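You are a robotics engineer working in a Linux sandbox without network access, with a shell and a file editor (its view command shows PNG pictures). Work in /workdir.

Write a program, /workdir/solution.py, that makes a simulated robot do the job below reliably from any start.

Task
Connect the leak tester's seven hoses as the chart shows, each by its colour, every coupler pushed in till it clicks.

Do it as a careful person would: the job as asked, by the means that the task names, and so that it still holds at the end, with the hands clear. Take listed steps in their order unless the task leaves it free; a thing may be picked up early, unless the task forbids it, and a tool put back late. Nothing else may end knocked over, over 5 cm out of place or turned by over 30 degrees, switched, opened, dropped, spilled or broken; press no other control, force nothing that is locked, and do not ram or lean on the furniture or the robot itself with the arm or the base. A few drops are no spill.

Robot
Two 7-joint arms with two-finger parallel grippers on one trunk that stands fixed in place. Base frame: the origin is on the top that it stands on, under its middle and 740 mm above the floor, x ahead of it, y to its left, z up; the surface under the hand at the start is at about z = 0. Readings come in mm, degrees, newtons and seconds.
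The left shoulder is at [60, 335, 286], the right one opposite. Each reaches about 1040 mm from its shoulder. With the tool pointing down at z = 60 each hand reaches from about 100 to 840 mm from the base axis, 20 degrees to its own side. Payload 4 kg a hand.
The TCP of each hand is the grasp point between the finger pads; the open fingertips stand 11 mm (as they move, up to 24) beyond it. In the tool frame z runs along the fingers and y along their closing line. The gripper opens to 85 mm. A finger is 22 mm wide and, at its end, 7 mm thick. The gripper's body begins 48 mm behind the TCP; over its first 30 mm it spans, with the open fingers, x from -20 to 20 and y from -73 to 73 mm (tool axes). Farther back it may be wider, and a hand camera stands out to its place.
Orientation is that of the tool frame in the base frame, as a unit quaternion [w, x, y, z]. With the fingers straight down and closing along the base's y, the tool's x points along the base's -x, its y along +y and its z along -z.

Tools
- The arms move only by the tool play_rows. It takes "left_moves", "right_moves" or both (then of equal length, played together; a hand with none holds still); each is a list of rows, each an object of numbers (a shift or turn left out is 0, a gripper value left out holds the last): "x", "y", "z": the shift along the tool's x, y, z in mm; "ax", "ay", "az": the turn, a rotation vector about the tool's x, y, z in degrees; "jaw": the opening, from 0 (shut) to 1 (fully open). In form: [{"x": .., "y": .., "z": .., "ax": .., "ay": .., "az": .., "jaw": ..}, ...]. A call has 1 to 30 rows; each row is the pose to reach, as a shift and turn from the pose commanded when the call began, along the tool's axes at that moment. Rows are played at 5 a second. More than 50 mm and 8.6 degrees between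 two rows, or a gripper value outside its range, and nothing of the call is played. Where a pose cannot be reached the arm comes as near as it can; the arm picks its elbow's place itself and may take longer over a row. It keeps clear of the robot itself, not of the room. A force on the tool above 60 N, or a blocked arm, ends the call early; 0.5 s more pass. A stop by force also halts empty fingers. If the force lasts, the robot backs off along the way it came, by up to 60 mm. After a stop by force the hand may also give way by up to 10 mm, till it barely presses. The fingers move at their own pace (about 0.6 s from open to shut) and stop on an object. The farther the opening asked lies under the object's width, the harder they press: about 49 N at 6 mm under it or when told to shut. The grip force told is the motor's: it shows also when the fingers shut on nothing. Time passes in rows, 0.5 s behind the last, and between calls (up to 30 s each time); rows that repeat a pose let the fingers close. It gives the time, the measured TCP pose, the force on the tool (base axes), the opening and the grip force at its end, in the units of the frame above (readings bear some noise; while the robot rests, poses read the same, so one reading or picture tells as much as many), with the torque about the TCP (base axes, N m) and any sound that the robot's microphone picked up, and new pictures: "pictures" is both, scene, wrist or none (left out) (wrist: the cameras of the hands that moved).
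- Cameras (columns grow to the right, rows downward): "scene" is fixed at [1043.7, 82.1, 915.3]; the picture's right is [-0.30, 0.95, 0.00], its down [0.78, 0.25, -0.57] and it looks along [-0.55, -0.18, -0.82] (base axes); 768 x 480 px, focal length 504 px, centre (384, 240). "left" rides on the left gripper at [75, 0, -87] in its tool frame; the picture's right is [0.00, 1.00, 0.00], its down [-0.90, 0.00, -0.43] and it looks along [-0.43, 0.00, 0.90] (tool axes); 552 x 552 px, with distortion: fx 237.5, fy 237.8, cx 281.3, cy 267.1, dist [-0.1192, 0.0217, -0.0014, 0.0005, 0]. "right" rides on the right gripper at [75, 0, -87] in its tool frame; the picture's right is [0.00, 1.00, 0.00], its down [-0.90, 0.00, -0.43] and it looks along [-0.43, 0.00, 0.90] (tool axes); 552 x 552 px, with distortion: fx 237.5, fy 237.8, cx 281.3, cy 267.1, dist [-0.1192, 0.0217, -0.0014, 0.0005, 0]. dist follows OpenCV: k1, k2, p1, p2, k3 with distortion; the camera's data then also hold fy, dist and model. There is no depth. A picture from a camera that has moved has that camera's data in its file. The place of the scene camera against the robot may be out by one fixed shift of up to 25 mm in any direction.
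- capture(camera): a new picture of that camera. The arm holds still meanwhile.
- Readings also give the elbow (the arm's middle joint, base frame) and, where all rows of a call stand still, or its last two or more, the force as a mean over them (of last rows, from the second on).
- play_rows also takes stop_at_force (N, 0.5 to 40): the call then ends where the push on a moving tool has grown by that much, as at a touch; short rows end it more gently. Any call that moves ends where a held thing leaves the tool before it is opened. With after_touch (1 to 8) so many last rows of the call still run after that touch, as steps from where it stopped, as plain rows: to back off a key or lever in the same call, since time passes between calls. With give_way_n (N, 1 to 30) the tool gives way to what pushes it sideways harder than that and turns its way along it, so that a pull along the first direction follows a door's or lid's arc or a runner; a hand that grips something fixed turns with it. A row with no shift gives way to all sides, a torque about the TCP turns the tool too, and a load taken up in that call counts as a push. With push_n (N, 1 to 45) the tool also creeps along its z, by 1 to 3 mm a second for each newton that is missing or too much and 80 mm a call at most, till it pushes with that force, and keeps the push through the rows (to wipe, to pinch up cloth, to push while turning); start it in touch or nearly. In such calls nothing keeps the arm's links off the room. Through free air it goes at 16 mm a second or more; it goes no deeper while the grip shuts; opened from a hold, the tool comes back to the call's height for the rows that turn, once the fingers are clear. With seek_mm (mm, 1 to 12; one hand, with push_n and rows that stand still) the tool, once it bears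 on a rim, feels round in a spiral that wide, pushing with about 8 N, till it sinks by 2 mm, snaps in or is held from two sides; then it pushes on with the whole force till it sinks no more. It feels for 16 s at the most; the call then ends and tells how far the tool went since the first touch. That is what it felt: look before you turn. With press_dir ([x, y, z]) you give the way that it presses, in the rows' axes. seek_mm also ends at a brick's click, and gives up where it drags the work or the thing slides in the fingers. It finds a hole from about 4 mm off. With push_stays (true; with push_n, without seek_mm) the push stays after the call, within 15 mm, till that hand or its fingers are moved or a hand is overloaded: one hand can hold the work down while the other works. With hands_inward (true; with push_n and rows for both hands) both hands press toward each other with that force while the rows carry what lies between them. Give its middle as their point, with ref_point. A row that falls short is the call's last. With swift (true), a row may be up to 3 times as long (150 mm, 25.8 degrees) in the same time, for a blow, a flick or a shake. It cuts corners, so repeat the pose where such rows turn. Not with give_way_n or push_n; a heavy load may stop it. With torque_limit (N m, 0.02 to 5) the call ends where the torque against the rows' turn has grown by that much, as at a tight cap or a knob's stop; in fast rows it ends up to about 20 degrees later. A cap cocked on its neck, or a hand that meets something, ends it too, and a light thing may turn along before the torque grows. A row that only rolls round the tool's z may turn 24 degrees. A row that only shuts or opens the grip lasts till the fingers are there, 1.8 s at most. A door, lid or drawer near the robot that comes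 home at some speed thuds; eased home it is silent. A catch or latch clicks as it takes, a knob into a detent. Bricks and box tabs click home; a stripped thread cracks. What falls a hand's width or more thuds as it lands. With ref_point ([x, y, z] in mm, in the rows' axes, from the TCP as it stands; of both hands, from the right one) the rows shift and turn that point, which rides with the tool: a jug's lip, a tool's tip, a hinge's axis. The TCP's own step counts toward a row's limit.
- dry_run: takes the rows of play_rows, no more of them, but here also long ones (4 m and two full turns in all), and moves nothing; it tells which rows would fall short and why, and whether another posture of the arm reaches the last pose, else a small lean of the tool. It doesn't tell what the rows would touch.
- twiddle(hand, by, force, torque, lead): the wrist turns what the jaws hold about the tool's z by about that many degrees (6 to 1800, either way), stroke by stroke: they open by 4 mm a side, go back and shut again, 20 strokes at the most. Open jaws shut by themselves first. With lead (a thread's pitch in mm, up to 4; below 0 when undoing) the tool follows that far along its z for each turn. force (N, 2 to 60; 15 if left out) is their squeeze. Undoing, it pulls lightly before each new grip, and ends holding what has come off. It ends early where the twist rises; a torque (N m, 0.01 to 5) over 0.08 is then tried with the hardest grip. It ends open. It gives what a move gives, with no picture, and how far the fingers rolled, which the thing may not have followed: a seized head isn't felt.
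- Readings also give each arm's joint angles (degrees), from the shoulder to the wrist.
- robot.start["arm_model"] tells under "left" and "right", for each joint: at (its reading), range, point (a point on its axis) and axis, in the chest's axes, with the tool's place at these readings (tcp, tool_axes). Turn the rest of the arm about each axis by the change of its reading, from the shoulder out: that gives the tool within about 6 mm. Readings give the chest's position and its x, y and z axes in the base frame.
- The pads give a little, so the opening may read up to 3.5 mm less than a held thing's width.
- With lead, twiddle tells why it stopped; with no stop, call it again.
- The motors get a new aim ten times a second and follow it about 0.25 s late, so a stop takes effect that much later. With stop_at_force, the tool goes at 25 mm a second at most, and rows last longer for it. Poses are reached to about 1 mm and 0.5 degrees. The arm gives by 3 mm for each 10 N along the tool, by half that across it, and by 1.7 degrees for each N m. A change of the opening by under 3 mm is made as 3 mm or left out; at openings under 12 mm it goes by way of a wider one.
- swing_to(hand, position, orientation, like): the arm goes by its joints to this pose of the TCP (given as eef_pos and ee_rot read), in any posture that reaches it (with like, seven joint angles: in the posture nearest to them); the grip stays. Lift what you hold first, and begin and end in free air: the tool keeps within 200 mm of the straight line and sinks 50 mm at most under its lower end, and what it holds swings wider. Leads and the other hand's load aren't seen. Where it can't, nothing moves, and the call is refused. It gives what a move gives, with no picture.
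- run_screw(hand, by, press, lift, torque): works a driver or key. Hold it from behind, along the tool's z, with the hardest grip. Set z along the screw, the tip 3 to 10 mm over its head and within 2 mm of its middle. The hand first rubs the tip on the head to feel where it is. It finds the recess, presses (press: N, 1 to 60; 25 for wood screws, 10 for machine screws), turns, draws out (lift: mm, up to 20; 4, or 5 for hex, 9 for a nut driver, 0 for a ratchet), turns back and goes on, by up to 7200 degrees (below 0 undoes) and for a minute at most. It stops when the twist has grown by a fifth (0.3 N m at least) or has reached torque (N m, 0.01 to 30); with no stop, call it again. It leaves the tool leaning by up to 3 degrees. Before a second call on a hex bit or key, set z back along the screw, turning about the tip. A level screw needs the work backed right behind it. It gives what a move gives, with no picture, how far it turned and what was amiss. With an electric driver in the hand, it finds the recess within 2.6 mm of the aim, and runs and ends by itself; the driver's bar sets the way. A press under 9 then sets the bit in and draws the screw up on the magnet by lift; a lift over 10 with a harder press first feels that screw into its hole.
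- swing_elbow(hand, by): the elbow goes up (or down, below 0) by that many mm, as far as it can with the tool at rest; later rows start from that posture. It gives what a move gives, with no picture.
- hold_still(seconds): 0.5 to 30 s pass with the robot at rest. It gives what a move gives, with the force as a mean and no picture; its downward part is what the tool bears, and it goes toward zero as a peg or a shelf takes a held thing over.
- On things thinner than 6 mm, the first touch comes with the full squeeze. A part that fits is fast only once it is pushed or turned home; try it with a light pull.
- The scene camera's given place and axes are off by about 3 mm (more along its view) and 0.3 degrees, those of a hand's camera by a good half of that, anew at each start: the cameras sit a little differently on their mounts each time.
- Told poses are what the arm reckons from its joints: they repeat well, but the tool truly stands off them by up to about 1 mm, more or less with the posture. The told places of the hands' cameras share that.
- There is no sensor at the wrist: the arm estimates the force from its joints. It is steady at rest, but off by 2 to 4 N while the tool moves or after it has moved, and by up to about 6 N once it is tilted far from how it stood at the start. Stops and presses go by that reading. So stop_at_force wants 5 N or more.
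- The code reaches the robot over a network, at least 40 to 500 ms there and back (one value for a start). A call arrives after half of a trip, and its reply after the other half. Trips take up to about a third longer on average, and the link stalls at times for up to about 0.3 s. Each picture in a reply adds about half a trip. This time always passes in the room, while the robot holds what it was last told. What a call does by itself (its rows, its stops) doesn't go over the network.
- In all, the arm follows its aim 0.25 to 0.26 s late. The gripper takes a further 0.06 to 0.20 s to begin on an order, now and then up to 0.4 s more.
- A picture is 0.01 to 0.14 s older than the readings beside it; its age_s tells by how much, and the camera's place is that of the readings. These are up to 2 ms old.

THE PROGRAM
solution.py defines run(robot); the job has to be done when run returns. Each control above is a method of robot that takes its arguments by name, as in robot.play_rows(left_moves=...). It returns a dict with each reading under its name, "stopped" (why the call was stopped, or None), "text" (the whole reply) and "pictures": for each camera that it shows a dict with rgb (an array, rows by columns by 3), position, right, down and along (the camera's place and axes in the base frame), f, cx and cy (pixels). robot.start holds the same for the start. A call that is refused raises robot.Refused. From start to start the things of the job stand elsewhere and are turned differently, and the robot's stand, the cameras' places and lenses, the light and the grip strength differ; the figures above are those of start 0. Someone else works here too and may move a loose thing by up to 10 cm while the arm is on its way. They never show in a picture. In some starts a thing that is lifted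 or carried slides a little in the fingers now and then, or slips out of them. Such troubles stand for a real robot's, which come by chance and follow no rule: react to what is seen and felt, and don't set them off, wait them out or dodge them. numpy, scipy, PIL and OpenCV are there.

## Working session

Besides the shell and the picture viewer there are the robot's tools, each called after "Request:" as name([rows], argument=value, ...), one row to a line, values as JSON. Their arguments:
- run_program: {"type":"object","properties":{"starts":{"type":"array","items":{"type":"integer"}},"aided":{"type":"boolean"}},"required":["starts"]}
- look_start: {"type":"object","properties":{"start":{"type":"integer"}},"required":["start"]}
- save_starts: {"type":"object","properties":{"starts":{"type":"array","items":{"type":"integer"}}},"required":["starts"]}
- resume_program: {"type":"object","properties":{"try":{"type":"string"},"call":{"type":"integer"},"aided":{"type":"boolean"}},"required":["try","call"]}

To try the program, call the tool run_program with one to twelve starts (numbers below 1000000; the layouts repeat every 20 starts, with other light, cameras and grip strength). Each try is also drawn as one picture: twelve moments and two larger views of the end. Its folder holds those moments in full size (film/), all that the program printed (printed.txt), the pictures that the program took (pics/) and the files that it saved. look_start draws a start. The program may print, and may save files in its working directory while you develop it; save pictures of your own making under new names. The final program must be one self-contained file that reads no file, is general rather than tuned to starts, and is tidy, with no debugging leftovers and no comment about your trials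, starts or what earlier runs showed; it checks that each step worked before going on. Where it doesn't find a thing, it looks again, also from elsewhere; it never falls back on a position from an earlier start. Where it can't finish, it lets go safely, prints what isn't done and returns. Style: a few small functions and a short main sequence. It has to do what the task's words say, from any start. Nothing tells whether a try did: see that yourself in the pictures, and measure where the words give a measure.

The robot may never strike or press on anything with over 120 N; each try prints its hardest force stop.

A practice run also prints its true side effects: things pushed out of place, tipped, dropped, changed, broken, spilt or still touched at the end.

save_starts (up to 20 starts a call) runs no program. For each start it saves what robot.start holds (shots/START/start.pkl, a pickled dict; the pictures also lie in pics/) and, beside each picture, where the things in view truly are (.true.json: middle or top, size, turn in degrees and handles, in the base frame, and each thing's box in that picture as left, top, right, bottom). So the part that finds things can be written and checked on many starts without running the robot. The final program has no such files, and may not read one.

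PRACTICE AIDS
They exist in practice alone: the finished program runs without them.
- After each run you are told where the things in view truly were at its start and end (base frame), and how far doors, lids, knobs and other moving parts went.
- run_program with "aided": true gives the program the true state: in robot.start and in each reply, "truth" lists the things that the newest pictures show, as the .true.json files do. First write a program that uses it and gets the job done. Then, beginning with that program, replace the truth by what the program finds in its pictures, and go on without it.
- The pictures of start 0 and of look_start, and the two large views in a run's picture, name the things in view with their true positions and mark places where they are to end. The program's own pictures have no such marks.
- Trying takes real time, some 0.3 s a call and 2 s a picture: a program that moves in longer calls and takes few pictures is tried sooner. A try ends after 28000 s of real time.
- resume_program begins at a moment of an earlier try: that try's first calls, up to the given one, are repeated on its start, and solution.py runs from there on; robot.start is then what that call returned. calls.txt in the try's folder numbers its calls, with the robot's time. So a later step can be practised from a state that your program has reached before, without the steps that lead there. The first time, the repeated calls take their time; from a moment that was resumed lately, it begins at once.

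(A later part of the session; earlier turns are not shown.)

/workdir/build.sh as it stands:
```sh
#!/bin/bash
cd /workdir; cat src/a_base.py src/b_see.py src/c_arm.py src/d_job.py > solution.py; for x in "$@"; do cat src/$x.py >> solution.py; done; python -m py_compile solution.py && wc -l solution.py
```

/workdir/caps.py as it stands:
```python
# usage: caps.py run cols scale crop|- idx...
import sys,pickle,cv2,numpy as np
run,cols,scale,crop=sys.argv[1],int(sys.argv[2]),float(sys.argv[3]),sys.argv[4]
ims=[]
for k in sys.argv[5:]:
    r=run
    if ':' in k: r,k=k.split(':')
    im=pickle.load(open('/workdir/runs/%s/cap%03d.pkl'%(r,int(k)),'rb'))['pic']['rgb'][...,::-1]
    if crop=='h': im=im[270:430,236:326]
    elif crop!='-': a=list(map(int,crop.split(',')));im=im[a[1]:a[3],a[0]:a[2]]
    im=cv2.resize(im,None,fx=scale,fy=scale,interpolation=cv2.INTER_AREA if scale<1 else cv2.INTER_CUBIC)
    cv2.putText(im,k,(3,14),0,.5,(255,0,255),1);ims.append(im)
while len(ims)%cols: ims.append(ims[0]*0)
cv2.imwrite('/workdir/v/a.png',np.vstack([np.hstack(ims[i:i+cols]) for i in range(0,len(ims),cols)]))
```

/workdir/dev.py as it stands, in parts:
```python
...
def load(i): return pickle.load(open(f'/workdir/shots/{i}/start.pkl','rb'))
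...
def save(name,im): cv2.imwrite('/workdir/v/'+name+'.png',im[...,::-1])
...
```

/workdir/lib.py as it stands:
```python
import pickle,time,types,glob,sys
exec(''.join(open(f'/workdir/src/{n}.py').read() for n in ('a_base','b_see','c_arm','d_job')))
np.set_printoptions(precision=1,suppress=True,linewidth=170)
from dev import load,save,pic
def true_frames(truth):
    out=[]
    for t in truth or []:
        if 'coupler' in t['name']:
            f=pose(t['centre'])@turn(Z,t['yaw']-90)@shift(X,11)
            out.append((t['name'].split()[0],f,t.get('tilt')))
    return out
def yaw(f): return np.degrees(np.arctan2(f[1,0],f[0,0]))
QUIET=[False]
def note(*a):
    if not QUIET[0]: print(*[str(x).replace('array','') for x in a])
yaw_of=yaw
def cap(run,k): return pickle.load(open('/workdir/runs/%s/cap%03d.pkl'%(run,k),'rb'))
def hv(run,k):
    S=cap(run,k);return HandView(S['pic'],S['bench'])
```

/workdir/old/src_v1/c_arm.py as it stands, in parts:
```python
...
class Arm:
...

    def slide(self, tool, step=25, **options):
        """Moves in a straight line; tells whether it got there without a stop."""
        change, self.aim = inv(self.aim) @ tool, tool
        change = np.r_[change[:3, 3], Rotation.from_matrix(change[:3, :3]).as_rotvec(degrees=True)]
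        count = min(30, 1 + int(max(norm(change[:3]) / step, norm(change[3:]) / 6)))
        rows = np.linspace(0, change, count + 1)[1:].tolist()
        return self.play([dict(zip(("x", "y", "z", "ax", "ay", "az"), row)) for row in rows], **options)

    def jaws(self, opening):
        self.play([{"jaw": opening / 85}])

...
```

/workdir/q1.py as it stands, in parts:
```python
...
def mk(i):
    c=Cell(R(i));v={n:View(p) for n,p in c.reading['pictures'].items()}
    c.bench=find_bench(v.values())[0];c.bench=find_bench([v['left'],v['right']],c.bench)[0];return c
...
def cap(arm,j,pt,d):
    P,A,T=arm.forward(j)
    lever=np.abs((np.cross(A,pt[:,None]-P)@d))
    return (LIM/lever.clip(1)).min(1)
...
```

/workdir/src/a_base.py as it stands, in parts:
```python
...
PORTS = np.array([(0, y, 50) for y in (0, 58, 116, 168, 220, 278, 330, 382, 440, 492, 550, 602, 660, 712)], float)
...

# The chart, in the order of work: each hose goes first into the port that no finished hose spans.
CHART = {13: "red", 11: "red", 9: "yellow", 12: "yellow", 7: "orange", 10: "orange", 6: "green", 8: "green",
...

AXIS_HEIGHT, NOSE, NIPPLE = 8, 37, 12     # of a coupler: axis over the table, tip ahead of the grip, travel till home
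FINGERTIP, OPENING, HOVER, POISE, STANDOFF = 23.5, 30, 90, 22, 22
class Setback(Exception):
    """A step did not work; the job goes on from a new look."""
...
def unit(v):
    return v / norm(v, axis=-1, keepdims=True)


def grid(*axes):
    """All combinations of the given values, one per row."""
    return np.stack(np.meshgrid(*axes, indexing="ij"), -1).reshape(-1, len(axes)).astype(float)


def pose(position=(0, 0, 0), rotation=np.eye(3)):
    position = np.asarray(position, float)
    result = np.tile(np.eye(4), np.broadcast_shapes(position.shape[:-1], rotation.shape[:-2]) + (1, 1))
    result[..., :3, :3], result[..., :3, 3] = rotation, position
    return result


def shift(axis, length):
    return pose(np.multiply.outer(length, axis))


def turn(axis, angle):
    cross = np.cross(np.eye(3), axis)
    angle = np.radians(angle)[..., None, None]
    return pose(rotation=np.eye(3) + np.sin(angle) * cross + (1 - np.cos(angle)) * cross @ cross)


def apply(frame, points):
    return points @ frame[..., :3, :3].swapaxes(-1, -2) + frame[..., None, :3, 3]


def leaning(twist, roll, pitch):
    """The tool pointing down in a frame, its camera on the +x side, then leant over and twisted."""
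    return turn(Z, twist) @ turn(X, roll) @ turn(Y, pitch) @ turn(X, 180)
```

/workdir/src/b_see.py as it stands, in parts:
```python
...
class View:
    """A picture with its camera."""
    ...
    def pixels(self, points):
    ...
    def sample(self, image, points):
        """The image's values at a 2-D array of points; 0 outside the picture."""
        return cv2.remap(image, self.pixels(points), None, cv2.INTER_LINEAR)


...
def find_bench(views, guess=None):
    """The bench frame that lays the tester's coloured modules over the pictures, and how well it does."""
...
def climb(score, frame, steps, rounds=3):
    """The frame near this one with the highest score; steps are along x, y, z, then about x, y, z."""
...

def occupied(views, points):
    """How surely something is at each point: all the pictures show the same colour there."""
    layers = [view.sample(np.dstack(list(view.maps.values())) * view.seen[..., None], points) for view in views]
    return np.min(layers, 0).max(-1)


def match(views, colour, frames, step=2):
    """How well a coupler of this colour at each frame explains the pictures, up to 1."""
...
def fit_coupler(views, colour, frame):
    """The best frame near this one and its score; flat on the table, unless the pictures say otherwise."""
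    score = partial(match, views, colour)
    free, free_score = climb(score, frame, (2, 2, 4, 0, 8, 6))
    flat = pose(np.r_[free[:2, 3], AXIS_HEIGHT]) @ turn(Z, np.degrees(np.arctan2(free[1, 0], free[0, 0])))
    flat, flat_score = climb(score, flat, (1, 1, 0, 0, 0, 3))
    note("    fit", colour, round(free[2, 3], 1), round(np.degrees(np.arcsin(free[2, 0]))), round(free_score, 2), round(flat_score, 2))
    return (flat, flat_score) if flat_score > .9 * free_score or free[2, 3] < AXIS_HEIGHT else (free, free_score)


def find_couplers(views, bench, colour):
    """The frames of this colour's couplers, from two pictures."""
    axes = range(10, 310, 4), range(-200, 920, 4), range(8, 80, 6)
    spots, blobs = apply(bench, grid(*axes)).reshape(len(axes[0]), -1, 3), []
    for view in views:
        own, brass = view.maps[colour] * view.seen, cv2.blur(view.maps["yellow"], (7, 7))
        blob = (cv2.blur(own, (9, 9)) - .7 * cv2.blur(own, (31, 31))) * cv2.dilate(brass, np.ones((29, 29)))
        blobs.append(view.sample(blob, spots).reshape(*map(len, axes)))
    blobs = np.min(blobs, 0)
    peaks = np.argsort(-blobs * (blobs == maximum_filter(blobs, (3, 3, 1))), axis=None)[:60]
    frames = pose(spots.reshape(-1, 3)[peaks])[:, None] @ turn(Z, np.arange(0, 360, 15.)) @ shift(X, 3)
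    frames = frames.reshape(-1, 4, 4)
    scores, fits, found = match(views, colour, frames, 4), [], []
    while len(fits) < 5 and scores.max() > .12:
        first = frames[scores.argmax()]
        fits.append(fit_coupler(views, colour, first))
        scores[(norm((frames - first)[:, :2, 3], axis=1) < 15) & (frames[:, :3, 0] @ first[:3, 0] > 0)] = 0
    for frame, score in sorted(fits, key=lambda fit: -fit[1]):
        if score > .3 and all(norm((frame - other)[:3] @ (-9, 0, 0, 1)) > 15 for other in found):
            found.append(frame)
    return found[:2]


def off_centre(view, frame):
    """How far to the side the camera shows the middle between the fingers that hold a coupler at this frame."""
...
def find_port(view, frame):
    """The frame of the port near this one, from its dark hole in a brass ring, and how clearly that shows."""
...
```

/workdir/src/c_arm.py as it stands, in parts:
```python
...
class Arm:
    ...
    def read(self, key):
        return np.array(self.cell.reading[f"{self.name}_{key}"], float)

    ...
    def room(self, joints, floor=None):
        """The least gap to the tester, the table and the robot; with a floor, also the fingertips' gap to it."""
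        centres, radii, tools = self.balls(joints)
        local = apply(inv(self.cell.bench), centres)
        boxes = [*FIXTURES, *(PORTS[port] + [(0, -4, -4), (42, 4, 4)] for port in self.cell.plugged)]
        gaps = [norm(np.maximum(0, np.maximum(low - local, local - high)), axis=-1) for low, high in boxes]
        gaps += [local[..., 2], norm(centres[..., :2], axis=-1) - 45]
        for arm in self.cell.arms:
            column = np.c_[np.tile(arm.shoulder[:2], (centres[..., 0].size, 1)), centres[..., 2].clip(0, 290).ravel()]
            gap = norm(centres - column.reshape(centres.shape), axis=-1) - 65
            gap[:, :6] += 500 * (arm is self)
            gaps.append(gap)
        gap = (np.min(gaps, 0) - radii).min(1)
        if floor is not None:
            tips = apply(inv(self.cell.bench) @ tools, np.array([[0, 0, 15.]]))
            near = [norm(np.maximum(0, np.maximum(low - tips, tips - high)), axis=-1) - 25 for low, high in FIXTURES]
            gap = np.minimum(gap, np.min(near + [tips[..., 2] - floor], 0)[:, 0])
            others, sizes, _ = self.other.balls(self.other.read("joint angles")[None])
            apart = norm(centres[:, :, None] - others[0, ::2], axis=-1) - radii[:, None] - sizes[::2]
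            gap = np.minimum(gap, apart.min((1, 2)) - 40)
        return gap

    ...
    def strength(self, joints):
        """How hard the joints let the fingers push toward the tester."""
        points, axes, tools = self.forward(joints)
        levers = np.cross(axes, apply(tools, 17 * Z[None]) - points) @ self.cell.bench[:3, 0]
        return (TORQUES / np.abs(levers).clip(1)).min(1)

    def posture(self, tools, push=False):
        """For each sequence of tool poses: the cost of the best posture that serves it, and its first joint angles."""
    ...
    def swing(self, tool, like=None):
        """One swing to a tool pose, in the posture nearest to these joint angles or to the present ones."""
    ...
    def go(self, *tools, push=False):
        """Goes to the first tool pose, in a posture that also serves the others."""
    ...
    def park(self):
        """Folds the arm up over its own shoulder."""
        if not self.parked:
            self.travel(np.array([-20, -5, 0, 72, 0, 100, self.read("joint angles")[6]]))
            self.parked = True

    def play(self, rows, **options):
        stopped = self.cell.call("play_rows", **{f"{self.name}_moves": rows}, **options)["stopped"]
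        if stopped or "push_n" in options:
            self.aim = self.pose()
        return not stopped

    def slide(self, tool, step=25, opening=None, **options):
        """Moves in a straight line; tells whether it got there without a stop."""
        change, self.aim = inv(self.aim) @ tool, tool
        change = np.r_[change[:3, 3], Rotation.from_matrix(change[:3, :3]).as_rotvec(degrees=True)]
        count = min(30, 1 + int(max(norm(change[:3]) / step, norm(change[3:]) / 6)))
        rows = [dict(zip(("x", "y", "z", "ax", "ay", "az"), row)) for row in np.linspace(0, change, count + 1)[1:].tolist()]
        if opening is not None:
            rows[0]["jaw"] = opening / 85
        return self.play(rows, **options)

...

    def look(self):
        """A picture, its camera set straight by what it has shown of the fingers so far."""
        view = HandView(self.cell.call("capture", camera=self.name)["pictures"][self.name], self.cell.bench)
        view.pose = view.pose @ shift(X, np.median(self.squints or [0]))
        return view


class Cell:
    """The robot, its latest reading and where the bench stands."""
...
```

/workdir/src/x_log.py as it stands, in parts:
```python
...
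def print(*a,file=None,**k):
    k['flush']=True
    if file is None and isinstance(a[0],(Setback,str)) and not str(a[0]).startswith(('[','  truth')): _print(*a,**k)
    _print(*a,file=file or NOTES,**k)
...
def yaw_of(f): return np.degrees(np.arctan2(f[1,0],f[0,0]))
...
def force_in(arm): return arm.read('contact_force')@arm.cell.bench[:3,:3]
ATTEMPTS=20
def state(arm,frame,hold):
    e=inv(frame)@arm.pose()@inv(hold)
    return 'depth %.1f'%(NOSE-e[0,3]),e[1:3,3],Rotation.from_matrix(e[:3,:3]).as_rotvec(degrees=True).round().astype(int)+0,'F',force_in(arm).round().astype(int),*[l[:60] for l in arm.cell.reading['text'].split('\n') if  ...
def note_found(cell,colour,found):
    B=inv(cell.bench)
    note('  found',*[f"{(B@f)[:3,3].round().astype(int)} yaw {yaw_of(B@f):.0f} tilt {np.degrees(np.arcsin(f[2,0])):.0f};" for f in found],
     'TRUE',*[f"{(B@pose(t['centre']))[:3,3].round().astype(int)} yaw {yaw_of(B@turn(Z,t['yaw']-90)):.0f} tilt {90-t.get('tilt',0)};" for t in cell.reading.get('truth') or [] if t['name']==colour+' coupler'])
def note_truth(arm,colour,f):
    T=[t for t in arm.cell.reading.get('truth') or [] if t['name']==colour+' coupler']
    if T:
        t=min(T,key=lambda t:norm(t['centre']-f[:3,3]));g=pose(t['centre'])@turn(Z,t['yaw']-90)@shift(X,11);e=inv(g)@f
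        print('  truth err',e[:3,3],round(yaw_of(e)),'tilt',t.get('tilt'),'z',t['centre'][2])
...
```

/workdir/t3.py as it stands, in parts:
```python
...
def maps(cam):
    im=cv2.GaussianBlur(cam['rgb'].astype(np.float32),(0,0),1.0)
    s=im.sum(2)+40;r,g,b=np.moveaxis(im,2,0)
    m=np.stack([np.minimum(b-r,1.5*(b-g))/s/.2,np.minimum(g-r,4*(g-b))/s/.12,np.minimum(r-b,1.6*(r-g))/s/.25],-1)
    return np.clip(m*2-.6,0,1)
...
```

```bash
cd /workdir; mkdir -p old/src_v2; cp src/*.py old/src_v2/; python - <<'E'
import re
a=open('src/a_base.py').read()
i=a.index('# The chart, in the order');j=a.index('AXIS_HEIGHT, NOSE')
a=a[:i]+'''# The chart: the two ports of each hose.
CHART = {"blue": (0, 2), "white": (1, 3), "black": (4, 5), "green": (6, 8),
         "orange": (7, 10), "yellow": (9, 12), "red": (11, 13)}

'''+a[j:]
a+='''def heading(frame):
    return np.degrees(np.arctan2(frame[..., 1, 0], frame[..., 0, 0]))


def level(frame, height):
    """The frame laid flat at this height."""
    return pose(np.r_[frame[:2, 3], height]) @ turn(Z, heading(frame))


def as_row(change):
    return np.r_[change[:3, 3], Rotation.from_matrix(change[:3, :3]).as_rotvec(degrees=True)]


'''
open('src/a_base.py','w').write(a)

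b=open('src/b_see.py').read()
b=b.replace('''def occupied(views, points):
    """How surely something is at each point: all the pictures show the same colour there."""
    layers = [view.sample(np.dstack(list(view.maps.values())) * view.seen[..., None], points) for view in views]
    return np.min(layers, 0).max(-1)
''','''def occupied(views, points, apart_from=None):
    """How surely something is at each point: all the pictures show the same colour there."""
    return np.max([np.min([view.sample(view.maps[name] * view.seen, points) for view in views], 0)
                   for name in views[0].maps if name != apart_from], 0)
''')
b=b.replace('''    flat = pose(np.r_[free[:2, 3], AXIS_HEIGHT]) @ turn(Z, np.degrees(np.arctan2(free[1, 0], free[0, 0])))
    flat, flat_score = climb(score, flat, (1, 1, 0, 0, 0, 3))
    note("    fit", colour, round(free[2, 3], 1), round(np.degrees(np.arcsin(free[2, 0]))), round(free_score, 2), round(flat_score, 2))
''','''    flat, flat_score = climb(score, level(free, AXIS_HEIGHT), (1, 1, 0, 0, 0, 3))
''')
b=b.replace('''def find_couplers(views, bench, colour):
    """The frames of this colour's couplers, from two pictures."""''','''def find_couplers(views, bench, colour, done):
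    """The frames of this colour's couplers, from two pictures, leaving out those in the ports that are done."""''')
b=b.replace('''    scores, fits, found = match(views, colour, frames, 4), [], []
''','''    scores, fits = match(views, colour, frames, 4), []
''')
b=b.replace('''    for frame, score in sorted(fits, key=lambda fit: -fit[1]):
        if score > .3 and all(norm((frame - other)[:3] @ (-9, 0, 0, 1)) > 15 for other in found):
            found.append(frame)
    return found[:2]
''','''    found, taken = [], [apply(bench, PORTS[[port]] + (x, 0, 0))[0] for port in done for x in (8, 22)]
    for frame, score in sorted(fits, key=lambda fit: fit[1] * (-1 if fit[0][:3, 0] @ bench[:3, 0] > -.2 else -.7)):
        middle = frame[:3] @ (-9, 0, 0, 1)
        if score > .3 and all(norm(middle - other) > 15 for other in taken):
            found.append(frame)
            taken.append(middle)
    return found


def follow_hose(views, colour, frame):
    """The coupler's frame, then level frames along its hose, every 15 mm."""
    bend, rise = grid(range(-24, 25, 4), (-6, -3, 0, 3, 6)).T
    frames = [frame @ shift(X, 15)]
    for _ in range(7):
        last = level(frames[-1], frames[-1][2, 3])
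        tries = last @ turn(Z, bend) @ shift(X, 15) @ shift(Z, rise.clip(3 - last[2, 3]))
        points = last[:3, 3] + (tries - last)[:, None, :3, 3] * np.linspace(.3, 1.6, 9)[:, None]
        shown = np.min([view.sample(cv2.blur(view.maps[colour], (3, 3)), points) for view in views], 0)
        frames.append(tries[(shown.mean(1) - (bend / 70) ** 2 - ((rise + 2) / 30) ** 2).argmax()])
    return np.array([frame] + frames[1:])
''')
open('src/b_see.py','w').write(b)

c=open('src/c_arm.py').read()
c=c.replace("(42, 4, 4)]","(56, 4, 4)]")
c=c.replace('''    def play(self, rows, **options):
        stopped''','''    def play(self, steps, opening=None, **options):
        """Plays rows of shifts and turns; tells whether they ran without a stop."""
        rows = [dict(zip(("x", "y", "z", "ax", "ay", "az"), step)) for step in np.array(steps, float).tolist()]
        if opening is not None:
            rows[0]["jaw"] = opening / 85
        stopped''')
i=c.index('    def slide(');j=c.index('    def look(')
c=c[:i]+'''    def slide(self, tool, step=25, **options):
        """Moves in a straight line; tells whether it got there without a stop."""
        change, self.aim = as_row(inv(self.aim) @ tool), tool
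        count = min(30, 1 + int(max(norm(change[:3]) / step, norm(change[3:]) / 6)))
        return self.play(np.linspace(0, change, count + 1)[1:], **options)

    def jaws(self, opening):
        self.play([[]], opening)

'''+c[j:]
open('src/c_arm.py','w').write(c)
E
cat > src/d_job.py <<'E'

# ---------------------------------------------------------------- planning

# Grips: twist, roll, pitch, and the place along the hose (0 is the coupler's sleeve).
DIRECT = grid([0], (-4, 0, 4), (0, 5, 10, 15, 25, 35), [0])
SHIFTING = grid((-25, 0, 25, 155, 180, 205), [0], range(-50, 41, 10), range(8))
IN_PORT = grid([0], range(-40, 41, 10), (0, 5, 10, 20, 30, 40), [0])
TIP_CORNERS = grid((-11, 11), (-21, 21), [FINGERTIP])


def grip_tools(frames, grips):
    """The tool poses for these grips at these frames, the fingertips past the axis but clear of the table."""
    twist, roll, pitch, _ = grips.T
    along = -np.cos(np.radians(twist)) * np.sign(pitch) * (np.abs(pitch) - 10).clip(0) / 4
    tools = frames @ shift(X, along) @ leaning(twist, roll, pitch) @ shift(Z, 9 - FINGERTIP)
    lowest = apply(tools, TIP_CORNERS)[..., 2].min(1)
    return tools @ shift(Z, (1.2 - lowest).clip(0) / tools[:, 2, 2].clip(max=-.3))


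def with_hover(tools):
    return np.stack([tools @ shift(Z, -HOVER), tools], -3)


def crowding(views, tools, opening):
    """From 0 to 1, how surely something lies where the fingertips would come down and shut."""
    x, side, part, up = grid(range(-12, 13, 2), (-1, 1), np.linspace(0, 1, 6), (2, 8)).T
    y = side * (11.5 + part * (np.reshape(opening, (-1, 1)) / 2 - 4))
    points = apply(tools, np.stack(np.broadcast_arrays(x, y, FINGERTIP - up), -1))
    return 1 - np.exp(-15 * occupied(views, points).mean(1))


def plan_plug(arm, port, holds):
    """For each way of holding: the cost of plugging into the port, and the best roll about the port's axis."""
    rolls = np.arange(-40, 41, 10.)
    ends = arm.cell.bench @ pose(PORTS[port] + [(NOSE + STANDOFF, 0, 35), (NOSE - NIPPLE, 0, 0)])
    tools = ends @ (turn(X, rolls)[:, None] @ holds[:, None, None])
    cost = arm.posture(tools.reshape(-1, 2, 4, 4), push=True)[0].reshape(len(holds), -1) + (rolls / 20) ** 2
    return cost.min(1), rolls[cost.argmin(1)]


def plan_grip(cell, views, hose, port, grips, daring):
    """The best of these grips: its cost, crowding, arm, tool pose and place. Daring varies the choice."""
    twist, roll, pitch, place = grips.T
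    tools = grip_tools(hose[place.astype(int)], grips)
    nudged = (tools[:, None] @ shift(X, np.array([-3., 0, 3]))).reshape(-1, 4, 4)
    crowded = crowding(views, nudged, OPENING - 6).reshape(-1, 3).min(1)
    cost = 16 * crowded + daring * cell.random.random(len(grips)) + (roll / (20 if grips is IN_PORT else 5)) ** 2
    cost += 4 * np.sin(np.radians(twist)) ** 2 + (np.abs(twist) > 90) + np.abs(pitch - 10) / 12 + place
    if grips is SHIFTING:
        fingers = apply(tools, grid(range(-12, 13, 4), range(-20, 21, 2), range(-40, 9, 6)))
        cost += 60 * occupied(views, fingers).mean(1)
    costs = np.array([cost + arm.posture(with_hover(tools), grips is IN_PORT)[0] + 2 * arm.parked for arm in cell.arms])
    if grips is DIRECT:
        costs += [plan_plug(arm, port, inv(hose[0]) @ tools)[0] for arm in cell.arms]
    arm, best = np.unravel_index(costs.argmin(), costs.shape)
    note("plan", port, len(grips), cell.arms[arm].name[0], costs.min(1), grips[best].astype(int), "crowd %.2f" % crowded[best])
    return costs.min(), crowded[best], cell.arms[arm], tools[best], place[best]


def plan_way_down(arm, views, tool):
    """How far to the side the shut fingers come down, so as to pass the hoses that hang over a coupler."""
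    asides = np.array([-14., 14, -27, 27, -40, 40])
    tools = tool @ shift(Y, asides)
    column = apply(tools, grid(range(-12, 13, 4), range(-10, 11, 2), range(-48, 1, 4)))
    cost = 100 * occupied(views, column).mean(1) + np.abs(asides) / 20
    cost += arm.posture(with_hover(tools @ shift(Z, -POISE)))[0].clip(max=20) / 4
    return asides[cost.argmin()]


def plan_lay_down(arm, views, colour, hold, port, mate):
    """The tool pose that lays the held coupler on a free spot on its own side of the other end, at mate."""
    cell, tool = arm.cell, arm.pose()
    here, side = inv(cell.bench) @ tool @ inv(hold), 1 if port == max(CHART[colour]) else -1
    x, y, yaw = grid(range(75, 200, 15), here[1, 3] + np.arange(-90, 91, 15), range(-50, 51, 25)).T
    frames = cell.bench @ pose(np.c_[x, y, 0 * x + AXIS_HEIGHT]) @ turn(Z, yaw)
    tools = frames @ hold
    tools = shift(Z, 2 - apply(tools, TIP_CORNERS)[..., 2].min(1)) @ tools
    around = apply(frames, grid(range(-36, 30, 4), range(-26, 27, 4), (-4, 2, 14, 26, 38)))
    way = np.linspace(tool[:3, 3], tools[:, :3, 3], 12, axis=1)[:, :, None] * (1, 1, 0) + grid((-8, 0, 8), (-8, 0, 8), (30, 42))
    cost = 80 * occupied(views, around, colour).mean(1) + 20 * occupied(views, way.reshape(len(x), -1, 3), colour).mean(1)
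    cost += 2 * views[0].sample(1 - views[0].seen, around).mean(1) + np.hypot(x - here[0, 3], y - here[1, 3]) / 60
    cost += (60 - side * (y - mate[1])).clip(0) / 5 + (np.hypot(x - mate[0], y - mate[1]) - 150).clip(0) / 25
    cost += np.abs(yaw + 15 * side) / 50 + np.abs(yaw - heading(here)) / 80 + np.abs(x - 100) / 100
    best = np.argsort(cost)[:250]
    usual = inv(frames[0]) @ grip_tools(frames[0], DIRECT[DIRECT[:, 2] == 5][1])[0] if 0 else leaning(0, 0, 3) @ shift(Z, -17)
    cost = cost[best] + arm.posture(np.stack([tool + 0 * tools[best], tools[best]], 1))[0].clip(max=99)
    cost += np.min([each.posture(with_hover(frames[best] @ usual))[0] for each in cell.arms], 0).clip(max=x[best] / 10)
    best = best[cost.argmin()]
    note("lay down", x[best], y[best].round(), yaw[best], cost.min().round(1))
    return tools[best]


# ---------------------------------------------------------------- looking for the work

def survey(cell, x, y):
    """Two pictures of the table round this spot, by the arm that gets there most easily."""
    twist, roll, pitch = grid((-30, 0, 30), range(-45, 46, 15), (-30, -15, 0, 15)).T
    spots = cell.bench @ pose([(x, y + 45, 0), (x, y - 45, 0)])
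    tools = spots @ (leaning(twist, roll, pitch) @ shift(Z, -190))[:, None]
    costs = np.array([arm.posture(tools)[0] + (twist / 30) ** 2 + (roll / 15) ** 2 + (pitch / 20) ** 2
                      + 4 * arm.parked for arm in cell.arms])
    arm, best = np.unravel_index(costs.argmin(), costs.shape)
    arm, (first, second) = cell.arms[arm], tools[best]
    arm.go(first, second)
    view = arm.look()
    arm.swing(second)
    return [view, arm.look()]


def sits_in(cell, frame, port):
    """Whether a coupler at this frame is in the port, home or not."""
    local = inv(cell.bench @ pose(PORTS[port])) @ frame
    return local[0, 3] < NOSE + 6 and norm(local[1:3, 3]) < 13 and local[0, 0] > .8


def assign(cell, ends, vacant):
    """Which end goes into which port: each to its own side of the hose's bend, unless it sits in a port."""
    if len(ends) == 2:
        first, second = inv(cell.bench) @ ends
        gap = (second - first)[:2, 3]
        crossing = np.linalg.lstsq(np.c_[first[:2, 0], -second[:2, 0]], gap, rcond=1e-9)[0]
        in_order = np.cross((first + second)[:3, 0], np.r_[gap, 0])[2] > 0
        ports = vacant if in_order != (0 < crossing.min() and 20 < crossing.max() < 110) else vacant[::-1]
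    else:
        ports = sorted(vacant, key=lambda port: norm(inv(cell.bench)[:3] @ ends[0][:, 3] - PORTS[port]))
    if any(sits_in(cell, end, port) for end, port in zip(ends, ports[::-1])):
        ports = ports[::-1]
    return dict(zip(ports, ends))


def find_ends(cell, colour):
    """Two pictures of a hose, and the frames of its couplers that are not home yet, by their ports."""
    vacant, middle = [port for port in CHART[colour] if port not in cell.plugged], PORTS[list(CHART[colour]), 1].mean()
    for look, (x, y) in enumerate(((55, -10), (130, -10), (70, -170), (70, 150), (55, -40))):
        views = survey(cell, x + cell.random.uniform(-8, 8), np.clip(middle + y, 0, 730) + cell.random.uniform(-15, 15))
        ends = find_couplers(views, cell.bench, colour, cell.plugged)[:len(vacant)]
        note_found(cell, colour, ends)
        if len(ends) == len(vacant) or ends and look:
            return views, assign(cell, ends, vacant)
    raise Setback(f"no loose {colour} coupler in sight")


def distance_out(cell, colour):
    """How far in front of the tester a hose's couplers lie."""
    try:
        return np.mean([(inv(cell.bench) @ end)[0, 3] for end in find_ends(cell, colour)[1].values()])
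    except Setback:
        return np.inf


# ---------------------------------------------------------------- handling

def holding(arm):
    return arm.read("finger_force") > 15 and arm.read("opening") > 2


def look_closely(arm, colour, frame, tool, insist):
    """From right above: the coupler's frame, and the tool pose and opening that leave the fingers most room."""
    view = arm.look()

    def score(tries):
        return match([view], colour, tries) - (norm((tries - frame)[:, :3, 3], axis=1) / 25) ** 2

    tries = frame @ pose(grid(range(-10, 11, 2), range(-10, 11, 2), [0]))
    found, clarity = climb(score, tries[score(tries).argmax()], (1, 1, 0, 0, 0, 4))
    note("hover", (inv(frame) @ found)[:2, 3], round(heading(inv(frame) @ found)), round(clarity, 2))
    if clarity < .2 and not insist:
        raise Setback(f"the {colour} coupler is no longer where it was")
    along, across, narrower = grid((-3, 0, 3), (-2, 0, 2), (0, 4, 8)).T
    tools = found @ shift(X, along) @ shift(Y, across) @ inv(frame) @ tool
    cost = 4 * crowding([view], tools, OPENING - narrower) + (along / 6) ** 2 + (np.abs(across) + narrower / 2) ** 2 / 25
    return found, tools[cost.argmin()], OPENING - narrower[cost.argmin()]


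def close_in(arm, tool, aside, opening):
    """Comes down shut beside the grip, sweeps in, opens, sinks and shuts; tells how far it stayed short."""
    arm.jaws(0)
    arm.swing(tool @ pose((0, aside, -62)))
    arm.slide(tool @ pose((0, aside, -POISE)), 5, stop_at_force=12)
    short = (inv(arm.pose()) @ tool)[2, 3]
    if short < POISE + 3:
        arm.slide(tool @ shift(Z, -POISE), 8, opening=opening)
        arm.slide(tool, 5, stop_at_force=12)
        short = (inv(arm.pose()) @ tool)[2, 3]
    if short > 6.5:
        raise Setback("something is in the fingers' way")
    arm.jaws(0)
    note("shut", round(short, 1), arm.read("opening"), "aside", aside, opening)
    if not holding(arm) or arm.read("opening") > 18:
        raise Setback("the fingers have not shut on one coupler or hose")
    return short


def hold_on(arm, frame):
    """The tool's pose in the frame of the coupler that it has just centred between its fingers."""
    across = arm.pose()[:3, 1]
    axis = unit(frame[:3, 0] - (frame[:3, 0] @ across) * across)
    origin = frame[:3, 3] - ((frame - arm.pose())[:3, 3] @ across) * across
    side = unit(np.cross(Z, axis))
    return inv(pose(origin, np.c_[axis, side, np.cross(axis, side)])) @ arm.pose()


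def line_up(arm, port, hold):
    """Brings the held coupler in front of its port; gives the port's frame as seen past the coupler."""
    frame = arm.cell.bench @ pose(PORTS[port])
    arm.go(frame @ pose((NOSE + STANDOFF, 0, 35)) @ hold, frame @ shift(X, NOSE - NIPPLE) @ hold, push=True)
    for height in (0, 15):
        arm.swing(frame @ pose((NOSE + STANDOFF, 0, height)) @ hold)
        if not holding(arm) or arm.read("opening") < 13:
            raise Setback("the coupler has slipped out of the fingers")
        view = arm.look()
        held = pose((arm.pose() @ inv(hold))[:3, 3], frame[:3, :3]) @ turn(X, np.degrees(np.arctan2(-hold[2, 1], -hold[1, 1])))
        squint = off_centre(view, held)
        arm.squints.append(np.median(arm.squints or [0]) + squint)
        view.pose = view.pose @ shift(X, squint)
        found, score = find_port(view, frame)
        note("port", (inv(frame) @ found)[:2, 3], round(score, 2), "squint", arm.squints[-1], "strength", arm.strength(arm.read("joint angles")[None]))
        if score > .35:
            return found
    return frame


def depth_in(arm, frame, hold):
    return NOSE - (inv(frame) @ arm.pose() @ inv(hold))[0, 3]


def feel_for_hole(arm, frame, hold):
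    """Touches the port's rim, then tries spots round its middle till the nipple goes deeper than that."""
    depths, start = [], -9
    for y, z in ((0, 6.5), (0, -1), (0, -4), (0, 2), (2.7, -1), (-2.7, -1), (0, -7), (0, 5)):
        arm.swing(frame @ pose((NOSE - start, y, z)) @ hold)
        arm.play([[]] * (5 if depths else 8), push_n=10, press_dir=(-hold[0, :3]).tolist())
        depths.append(depth_in(arm, frame, hold))
        note("touch", y, z, *state(arm, frame, hold))
        start = min(depths) - 4
        if depths[-1] > min(depths) + 2:
            return
    arm.swing(frame @ shift(X, NOSE + STANDOFF) @ hold)
    raise Setback("the coupler does not find the hole")


def press(arm, frame, hold, clicks):
    """Pushes till it clicks: steadily at first, keeping the yielding wrist straight, then in ever firmer strokes."""
    def straight(step):
        return pose((arm.pose() @ inv(hold))[:3, 3], frame[:3, :3]) @ pose(step) @ hold

    arm.swing(straight((0, 0, 0)))
    deepest, strokes = depth_in(arm, frame, hold) + 14, [34, 42, 48, 53, 53]
    for _ in range(16):
        force, lead = arm.read("contact_force") @ frame[:3, :3], as_row(inv(arm.pose()) @ arm.aim)
        if arm.cell.clicks > clicks or not strokes or depth_in(arm, frame, hold) > deepest:
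            break
        if force[0] < 23 and norm(lead[:3]) < 22:
            arm.slide(arm.aim @ inv(arm.pose()) @ straight(np.r_[-7 if force[0] < 14 else -4, force[1:] / 5]))
        else:
            arm.play(np.outer((.4, .8, 1, 1, 1, .3, 0), lead * (strokes.pop(0) / max(force[0], 19) - 1)))
        note("press", *state(arm, frame, hold), len(strokes))
    arm.swing(straight((0, 0, 0)))
    return arm.cell.clicks > clicks


def lay_down(arm, tool):
    """Draws the held thing low over the table, under the hanging hoses, to this tool pose."""
    arm.slide(shift(Z, max(0, tool[2, 3] + 18 - arm.aim[2, 3])) @ arm.aim)
    arm.slide(shift(Z, 18) @ tool, 10, stop_at_force=20)
    arm.slide(shift(Z, tool[2, 3] - arm.aim[2, 3]) @ arm.aim, 5, stop_at_force=15)


def let_go(arm):
    """Opens the fingers, draws the hand back, and opens them fully so that nothing stays caught."""
    if holding(arm):
        arm.jaws(OPENING)
    arm.slide(arm.aim @ shift(Z, -max(0, min(80, 130 - arm.pose()[2, 3]))))
    arm.jaws(60)


def choose(cell, views, colour, ends, tries):
    """The port to work at, how to grip for it, and where the hose's other end is in the bench frame."""
    plans = []
    for port, frame in ends.items():
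        other = sum(CHART[colour]) - port
        mate = (inv(cell.bench) @ ends[other])[:3, 3] if other in ends else PORTS[other] + (NOSE - NIPPLE, 0, 0)
        seated = sits_in(cell, frame, port)
        hose = level(cell.bench @ pose(np.r_[(inv(cell.bench) @ frame)[0, 3], PORTS[port, 1:]]), PORTS[port, 2]) if seated else frame
        hose = pose(np.r_[frame[:2, 3], PORTS[port, 2]], cell.bench[:3, :3]) if seated else frame
        cost, *plan = plan_grip(cell, views, hose[None], port, IN_PORT if seated else DIRECT, 2 * tries)
        spread = np.sign(other - port) * (mate[1] - PORTS[port, 1])
        plans.append((min(cost, 30) + max(0, 115 - spread) / 6 - 99 * seated, cost, port, hose, mate, seated, *plan))
    _, cost, port, frame, mate, seated, crowded, arm, tool, place = min(plans, key=lambda plan: plan[0])
    direct = seated or not (np.isinf(cost) or tries % 2 == 0 and (tries or crowded > .9))
    if not direct:
        cost, _, arm, tool, place = plan_grip(cell, views, follow_hose(views, colour, frame), port, SHIFTING, 2 * tries)
    if np.isinf(cost):
        raise Setback(f"a {colour} coupler lies out of reach")
    return port, frame, mate, seated, direct, arm, tool, place


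def connect(cell, colour, tries):
    """One try at a hose: plugs a coupler in, or lays it where it can be taken better."""
    views, ends = find_ends(cell, colour)
    port, frame, mate, seated, direct, arm, tool, place = choose(cell, views, colour, ends, tries)
    port_frame, clicks = cell.bench @ pose(PORTS[port]), cell.clicks
    aside, opening = plan_way_down(arm, views, tool), OPENING - 4
    arm.go(*with_hover(tool))
    try:
        if not place:
            frame, tool, opening = look_closely(arm, colour, frame, tool, tries > 0)
        firm = close_in(arm, tool, aside, opening) < 2.5 and arm.read("opening") > 13.5
        hold = hold_on(arm, frame) if direct else inv(level(frame, frame[2, 3])) @ arm.pose()
        if not seated:
            try:
                if not (direct and firm):
                    raise Setback(f"the {colour} coupler needs another grip")
                arm.slide(shift(Z, max(25, 88 - frame[2, 3])) @ arm.aim)
                rolled = turn(X, plan_plug(arm, port, hold[None])[1][0]) @ hold
                port_frame = line_up(arm, port, rolled)
                feel_for_hole(arm, port_frame, rolled)
                hold = rolled
            except Setback:
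                if holding(arm):
                    lay_down(arm, plan_lay_down(arm, views, colour, hold, port, mate))
                raise
        if not press(arm, port_frame, hold, clicks):
            raise Setback(f"the {colour} coupler has not clicked yet")
        cell.plugged.add(port)
        note("PLUGGED", port)
    finally:
        let_go(arm)


def run(robot):
    cell = Cell(robot)
    views = {name: View(picture) for name, picture in robot.start["pictures"].items()}
    cell.bench = find_bench(views.values())[0]
    cell.bench = find_bench([views["left"], views["right"]], cell.bench)[0]
    tries = dict.fromkeys(sorted(CHART, key=partial(distance_out, cell)), 0)
    for attempt in range(ATTEMPTS):
        unfinished = [colour for colour in tries if not cell.plugged.issuperset(CHART[colour])]
        if not unfinished:
            break
        colour = min(unfinished, key=lambda colour: tries[colour] // 6)
        note("==", colour, tries[colour], cell.reading["time"])
        try:
            connect(cell, colour, tries[colour])
            tries[colour] = 0
        except Setback as setback:
            note("!!", setback)
            tries[colour] += 1
    for arm in cell.arms:
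        arm.park()
    print("not connected:", sorted(set(range(14)) - cell.plugged), "tries", attempt, "pops", cell.pops)
E
python - <<'E'
d=open('/workdir/src/d_job.py').read()
d=d.replace("    usual = inv(frames[0]) @ grip_tools(frames[0], DIRECT[DIRECT[:, 2] == 5][1])[0] if 0 else leaning(0, 0, 3) @ shift(Z, -17)\n","    usual = leaning(0, 0, 3) @ shift(Z, -17)\n")
d=d.replace("        hose = level(cell.bench @ pose(np.r_[(inv(cell.bench) @ frame)[0, 3], PORTS[port, 1:]]), PORTS[port, 2]) if seated else frame\n","")
open('/workdir/src/d_job.py','w').write(d)
E
cat fake.py | head -60
```

```text
import solution as S, numpy as np, time
from dev import load
from scipy.spatial.transform import Rotation
class Fake:
    class Refused(Exception): pass
    def __init__(s,i): s.start=load(i)
    def swing_to(s,hand,position,orientation,like):
        return {hand+'_joint angles':like,hand+'_eef_pos':position,hand+'_ee_rot':orientation,'stopped':None,'time':0}
    def capture(s,camera): return {'pictures':s.start['pictures']}
import sys,os
os.chdir('/tmp')
for i in map(int,sys.argv[1:]):
    t=time.time();S.run(Fake(i));print(time.time()-t)
```

```bash
cd /workdir; python - <<'E'
d=open('src/d_job.py').read()
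d=d.replace('''    cost += np.min([each.posture(with_hover(frames[best] @ usual))[0] for each in cell.arms], 0).clip(max=x[best] / 10)
''','''    plugging = np.array([plan_plug(each, port, usual[None])[0].clip(max=99) for each in cell.arms])
    taking = [each.posture(with_hover(frames[best] @ usual))[0] for each in cell.arms]
    cost += (taking + plugging - plugging.min()).min(0).clip(max=x[best] / 10)
''')
open('src/d_job.py','w').write(d)
x=open('src/x_log.py').read()
x=x.replace("ATTEMPTS=20","ATTEMPTS=26")
i=x.index("def note_found");j=x.index("def note_truth")
x=x[:i]+'''def note_found(cell,colour,found):
    B=inv(cell.bench)
    note('found',*[f"{(B@f)[:3,3].round().astype(int)}y{yaw_of(B@f):.0f}"+(f"t{np.degrees(np.arcsin(f[2,0])):.0f}" if abs(f[2,0])>.01 else '') for f in found])
'''+x[j:]
open('src/x_log.py','w').write(x)
E
cat > r2.py <<'E'
from q1 import *
note_found=lambda *a:None
ims=[]
for run,a,b,colour,pl in (('012_start1',268,270,'green',{13,11,7,10,6}),('012_start1',64,66,'yellow',{13,11}),('012_start4',4,6,'red',set()),('012_start4',83,85,'red',set()),('012_start10',202,204,'orange',{11,9}),('012_start3',202,204,'green',{13,11,9,12,7,10}),('012_start0',117,119,'yellow',{11,9}),('012_start1',370,372,'white',{4,5})):
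    c=mk(int(run.split('start')[1]));c.bench=cap(run,a)['bench'];c.plugged=pl
    views=[hv(run,a),hv(run,b)];vac=[p for p in CHART[colour] if p not in pl]
    t=time.time();ends=assign(c,find_couplers(views,c.bench,colour,pl)[:len(vac)],vac)
    print(run,colour,{p:((inv(c.bench)@f)[:3,3].round(),round(heading(inv(c.bench)@f))) for p,f in ends.items()})
    port,frame,mate,seated,direct,arm,tool,place=choose(c,views,colour,ends,2);t1=time.time()-t
    arm.pose=lambda:tool
    hold=inv(level(frame,frame[2,3]))@tool
    T=plan_lay_down(arm,views,colour,hold,port,mate);print('   time %.1f %.1f'%(t1,time.time()-t-t1))
    im=views[0].rgb.astype(np.uint8).copy()
    for f in ends.values():
        for p in views[0].pixels(follow_hose(views,colour,f)[None,:,:3,3])[0]: cv2.circle(im,tuple(p.round().astype(int)),1,(255,0,255),-1)
    cv2.polylines(im,[views[0].pixels(apply(tool,np.array([(-11,-20,23),(11,-20,23),(11,20,23),(-11,20,23.)]))[None]).round().astype(np.int32)],1,(0,255,255),1)
    cv2.polylines(im,[views[0].pixels(apply(T@inv(hold),np.array([(-37,0,0),(0,-8,0),(20,0,0),(0,8,0.)]))[None]).round().astype(np.int32)],1,(255,255,255),1)
    ims.append(im[:320,40:512])
save('a',np.vstack([np.hstack(ims[k:k+4]) for k in (0,4)]))
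E
python r2.py
```

```text
Traceback (most recent call last):
  File "/workdir/r2.py", line 5, in <module>
    c=mk(int(run.split('start')[1]));c.bench=cap(run,a)['bench'];c.plugged=pl
                                             ~~~^^^^^^^
TypeError: cap() missing 2 required positional arguments: 'pt' and 'd'
```

View /workdir/v/a.png

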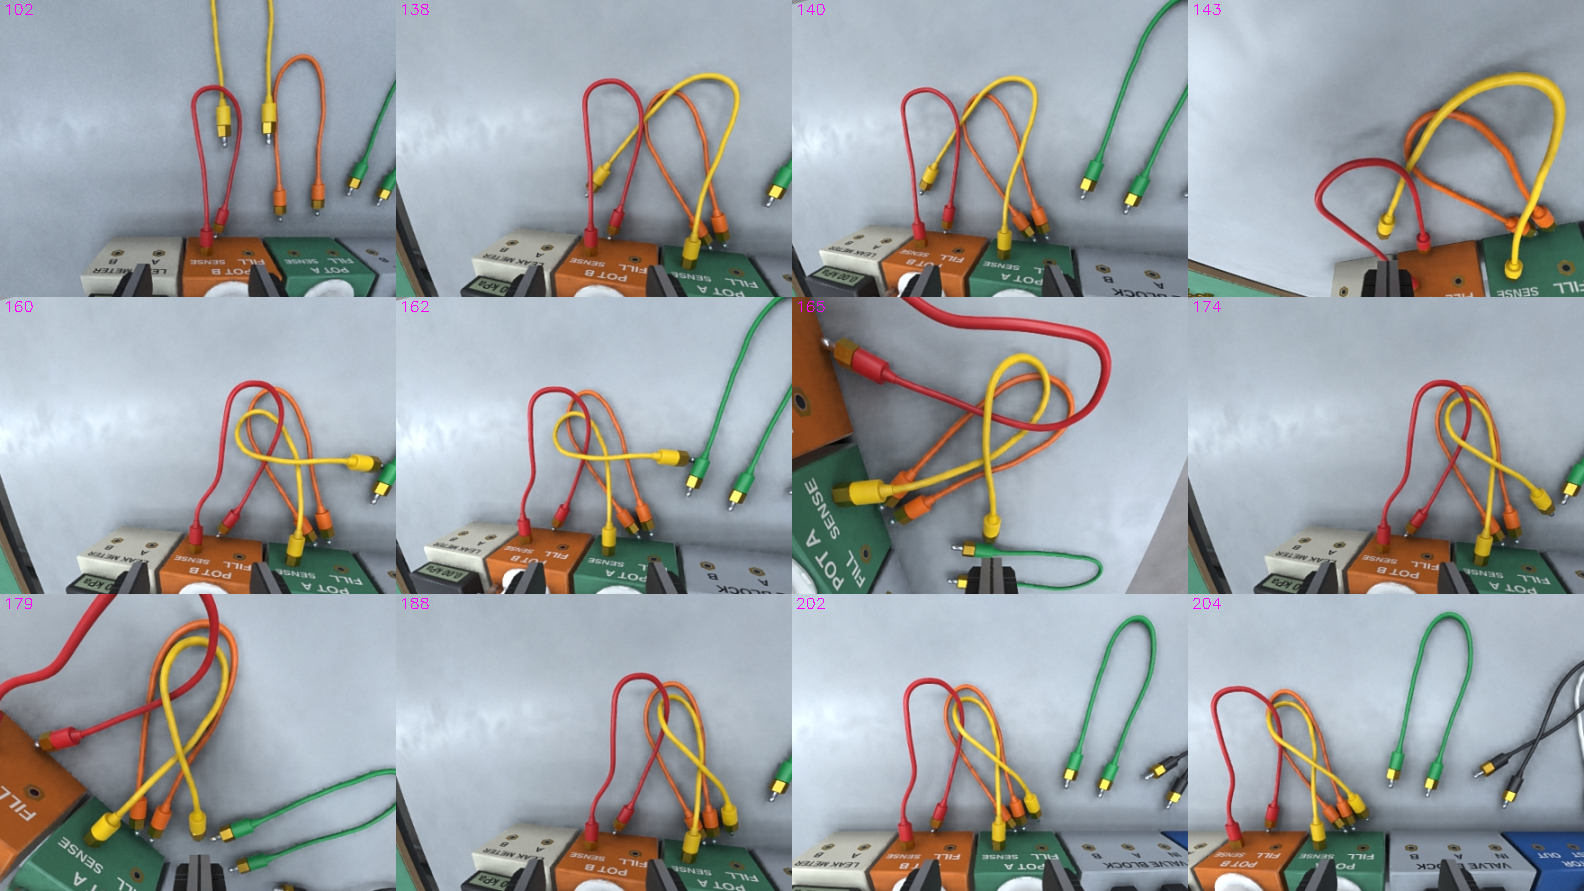

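```bash
cd /workdir; cat >> lib.py <<'E'
class _R:
    def __init__(s,i): s.start=load(i)
def mk(i,bench=None):
    c=Cell(_R(i%20));c.bench=pickle.load(open('/workdir/benches.pkl','rb'))[i%20] if bench is None else bench;return c
E
sed -i 's/from q1 import/from lib import/' r2.py; python r2.py
```

```text
012_start1 green {8: (array([ 39., 395.,   8.]), -16)}
plan 8 18 r [ inf 12.2] [ 0  4 25  0] crowd 0.00
plan 8 480 r [5.5 4.5] [ 0  0 10  4] crowd 0.00
lay down 90.0 455.0 0.0 2.8
   time 4.2 2.0
012_start1 yellow {12: (array([137., 587.,   8.]), 76), 9: (array([159., 581.,   8.]), 57)}
plan 12 18 l [30.6  inf] [ 0 -4  0  0] crowd 0.97
plan 9 18 l [inf inf] [ 0 -4  0  0] crowd 0.88
plan 9 480 r [8.9 6.6] [ 25   0 -10   1] crowd 0.02
lay down 75.0 506.0 25.0 4.6
   time 3.6 1.6
012_start4 red {13: (array([137., 705.,   8.]), -20), 11: (array([120., 656.,   8.]), -20)}
plan 13 18 l [inf inf] [ 0 -4  0  0] crowd 0.00
plan 11 18 l [inf inf] [ 0 -4  0  0] crowd 0.00
plan 11 480 r [6.  5.7] [-25   0  30   1] crowd 0.00
lay down 75.0 626.0 -25.0 3.8
   time 2.6 1.3
012_start4 red {11: (array([127., 536.,   8.]), -26), 13: (array([131., 504.,   8.]), 33)}
plan 11 18 r [28.3 20.4] [ 0  4 15  0] crowd 1.00
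plan 13 18 r [27.8 22. ] [ 0  4 10  0] crowd 0.99
plan 13 480 l [11.4 11.5] [205   0  30   4] crowd 0.00
lay down 75.0 594.0 50.0 6.5
   time 2.9 1.3
012_start10 orange {7: (array([ 42., 471.,   8.]), 21), 10: (array([ 44., 481.,  36.]), 47)}
plan 7 18 l [inf inf] [ 0 -4  0  0] crowd 1.00
plan 10 18 l [inf inf] [ 0 -4  0  0] crowd 0.99
plan 7 480 r [10.4  9.1] [ 0  0 10  5] crowd 0.00
lay down 150.0 426.0 25.0 5.3
   time 3.4 1.8
012_start3 green {8: (array([ 28., 475.,   8.]), -43), 6: (array([ 22., 466.,  65.]), -138)}
plan 8 18 l [inf inf] [ 0 -4  0  0] crowd 0.45
plan 6 18 l [inf inf] [ 0 -4  0  0] crowd 0.98
plan 6 480 r [32.  31.6] [155   0  30   0] crowd 1.00
lay down 135.0 376.0 -50.0 9.2
   time 3.7 1.7Traceback (most recent call last):
  File "/workdir/r2.py", line 7, in <module>
    t=time.time();ends=assign(c,find_couplers(views,c.bench,colour,pl)[:len(vac)],vac)
                       ~~~~~~^^^^^^^^^^^^^^^^^^^^^^^^^^^^^^^^^^^^^^^^^^^^^^^^^^^^^^^^^
  File "<string>", line 617, in assign
  File "<string>", line 617, in <lambda>
IndexError: list index out of range
```

```bash
cd /workdir; python caps.py 012_start0 3 1.6 100,80,440,320 117 119 130 132 154 156
```

```text
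(no output)
```

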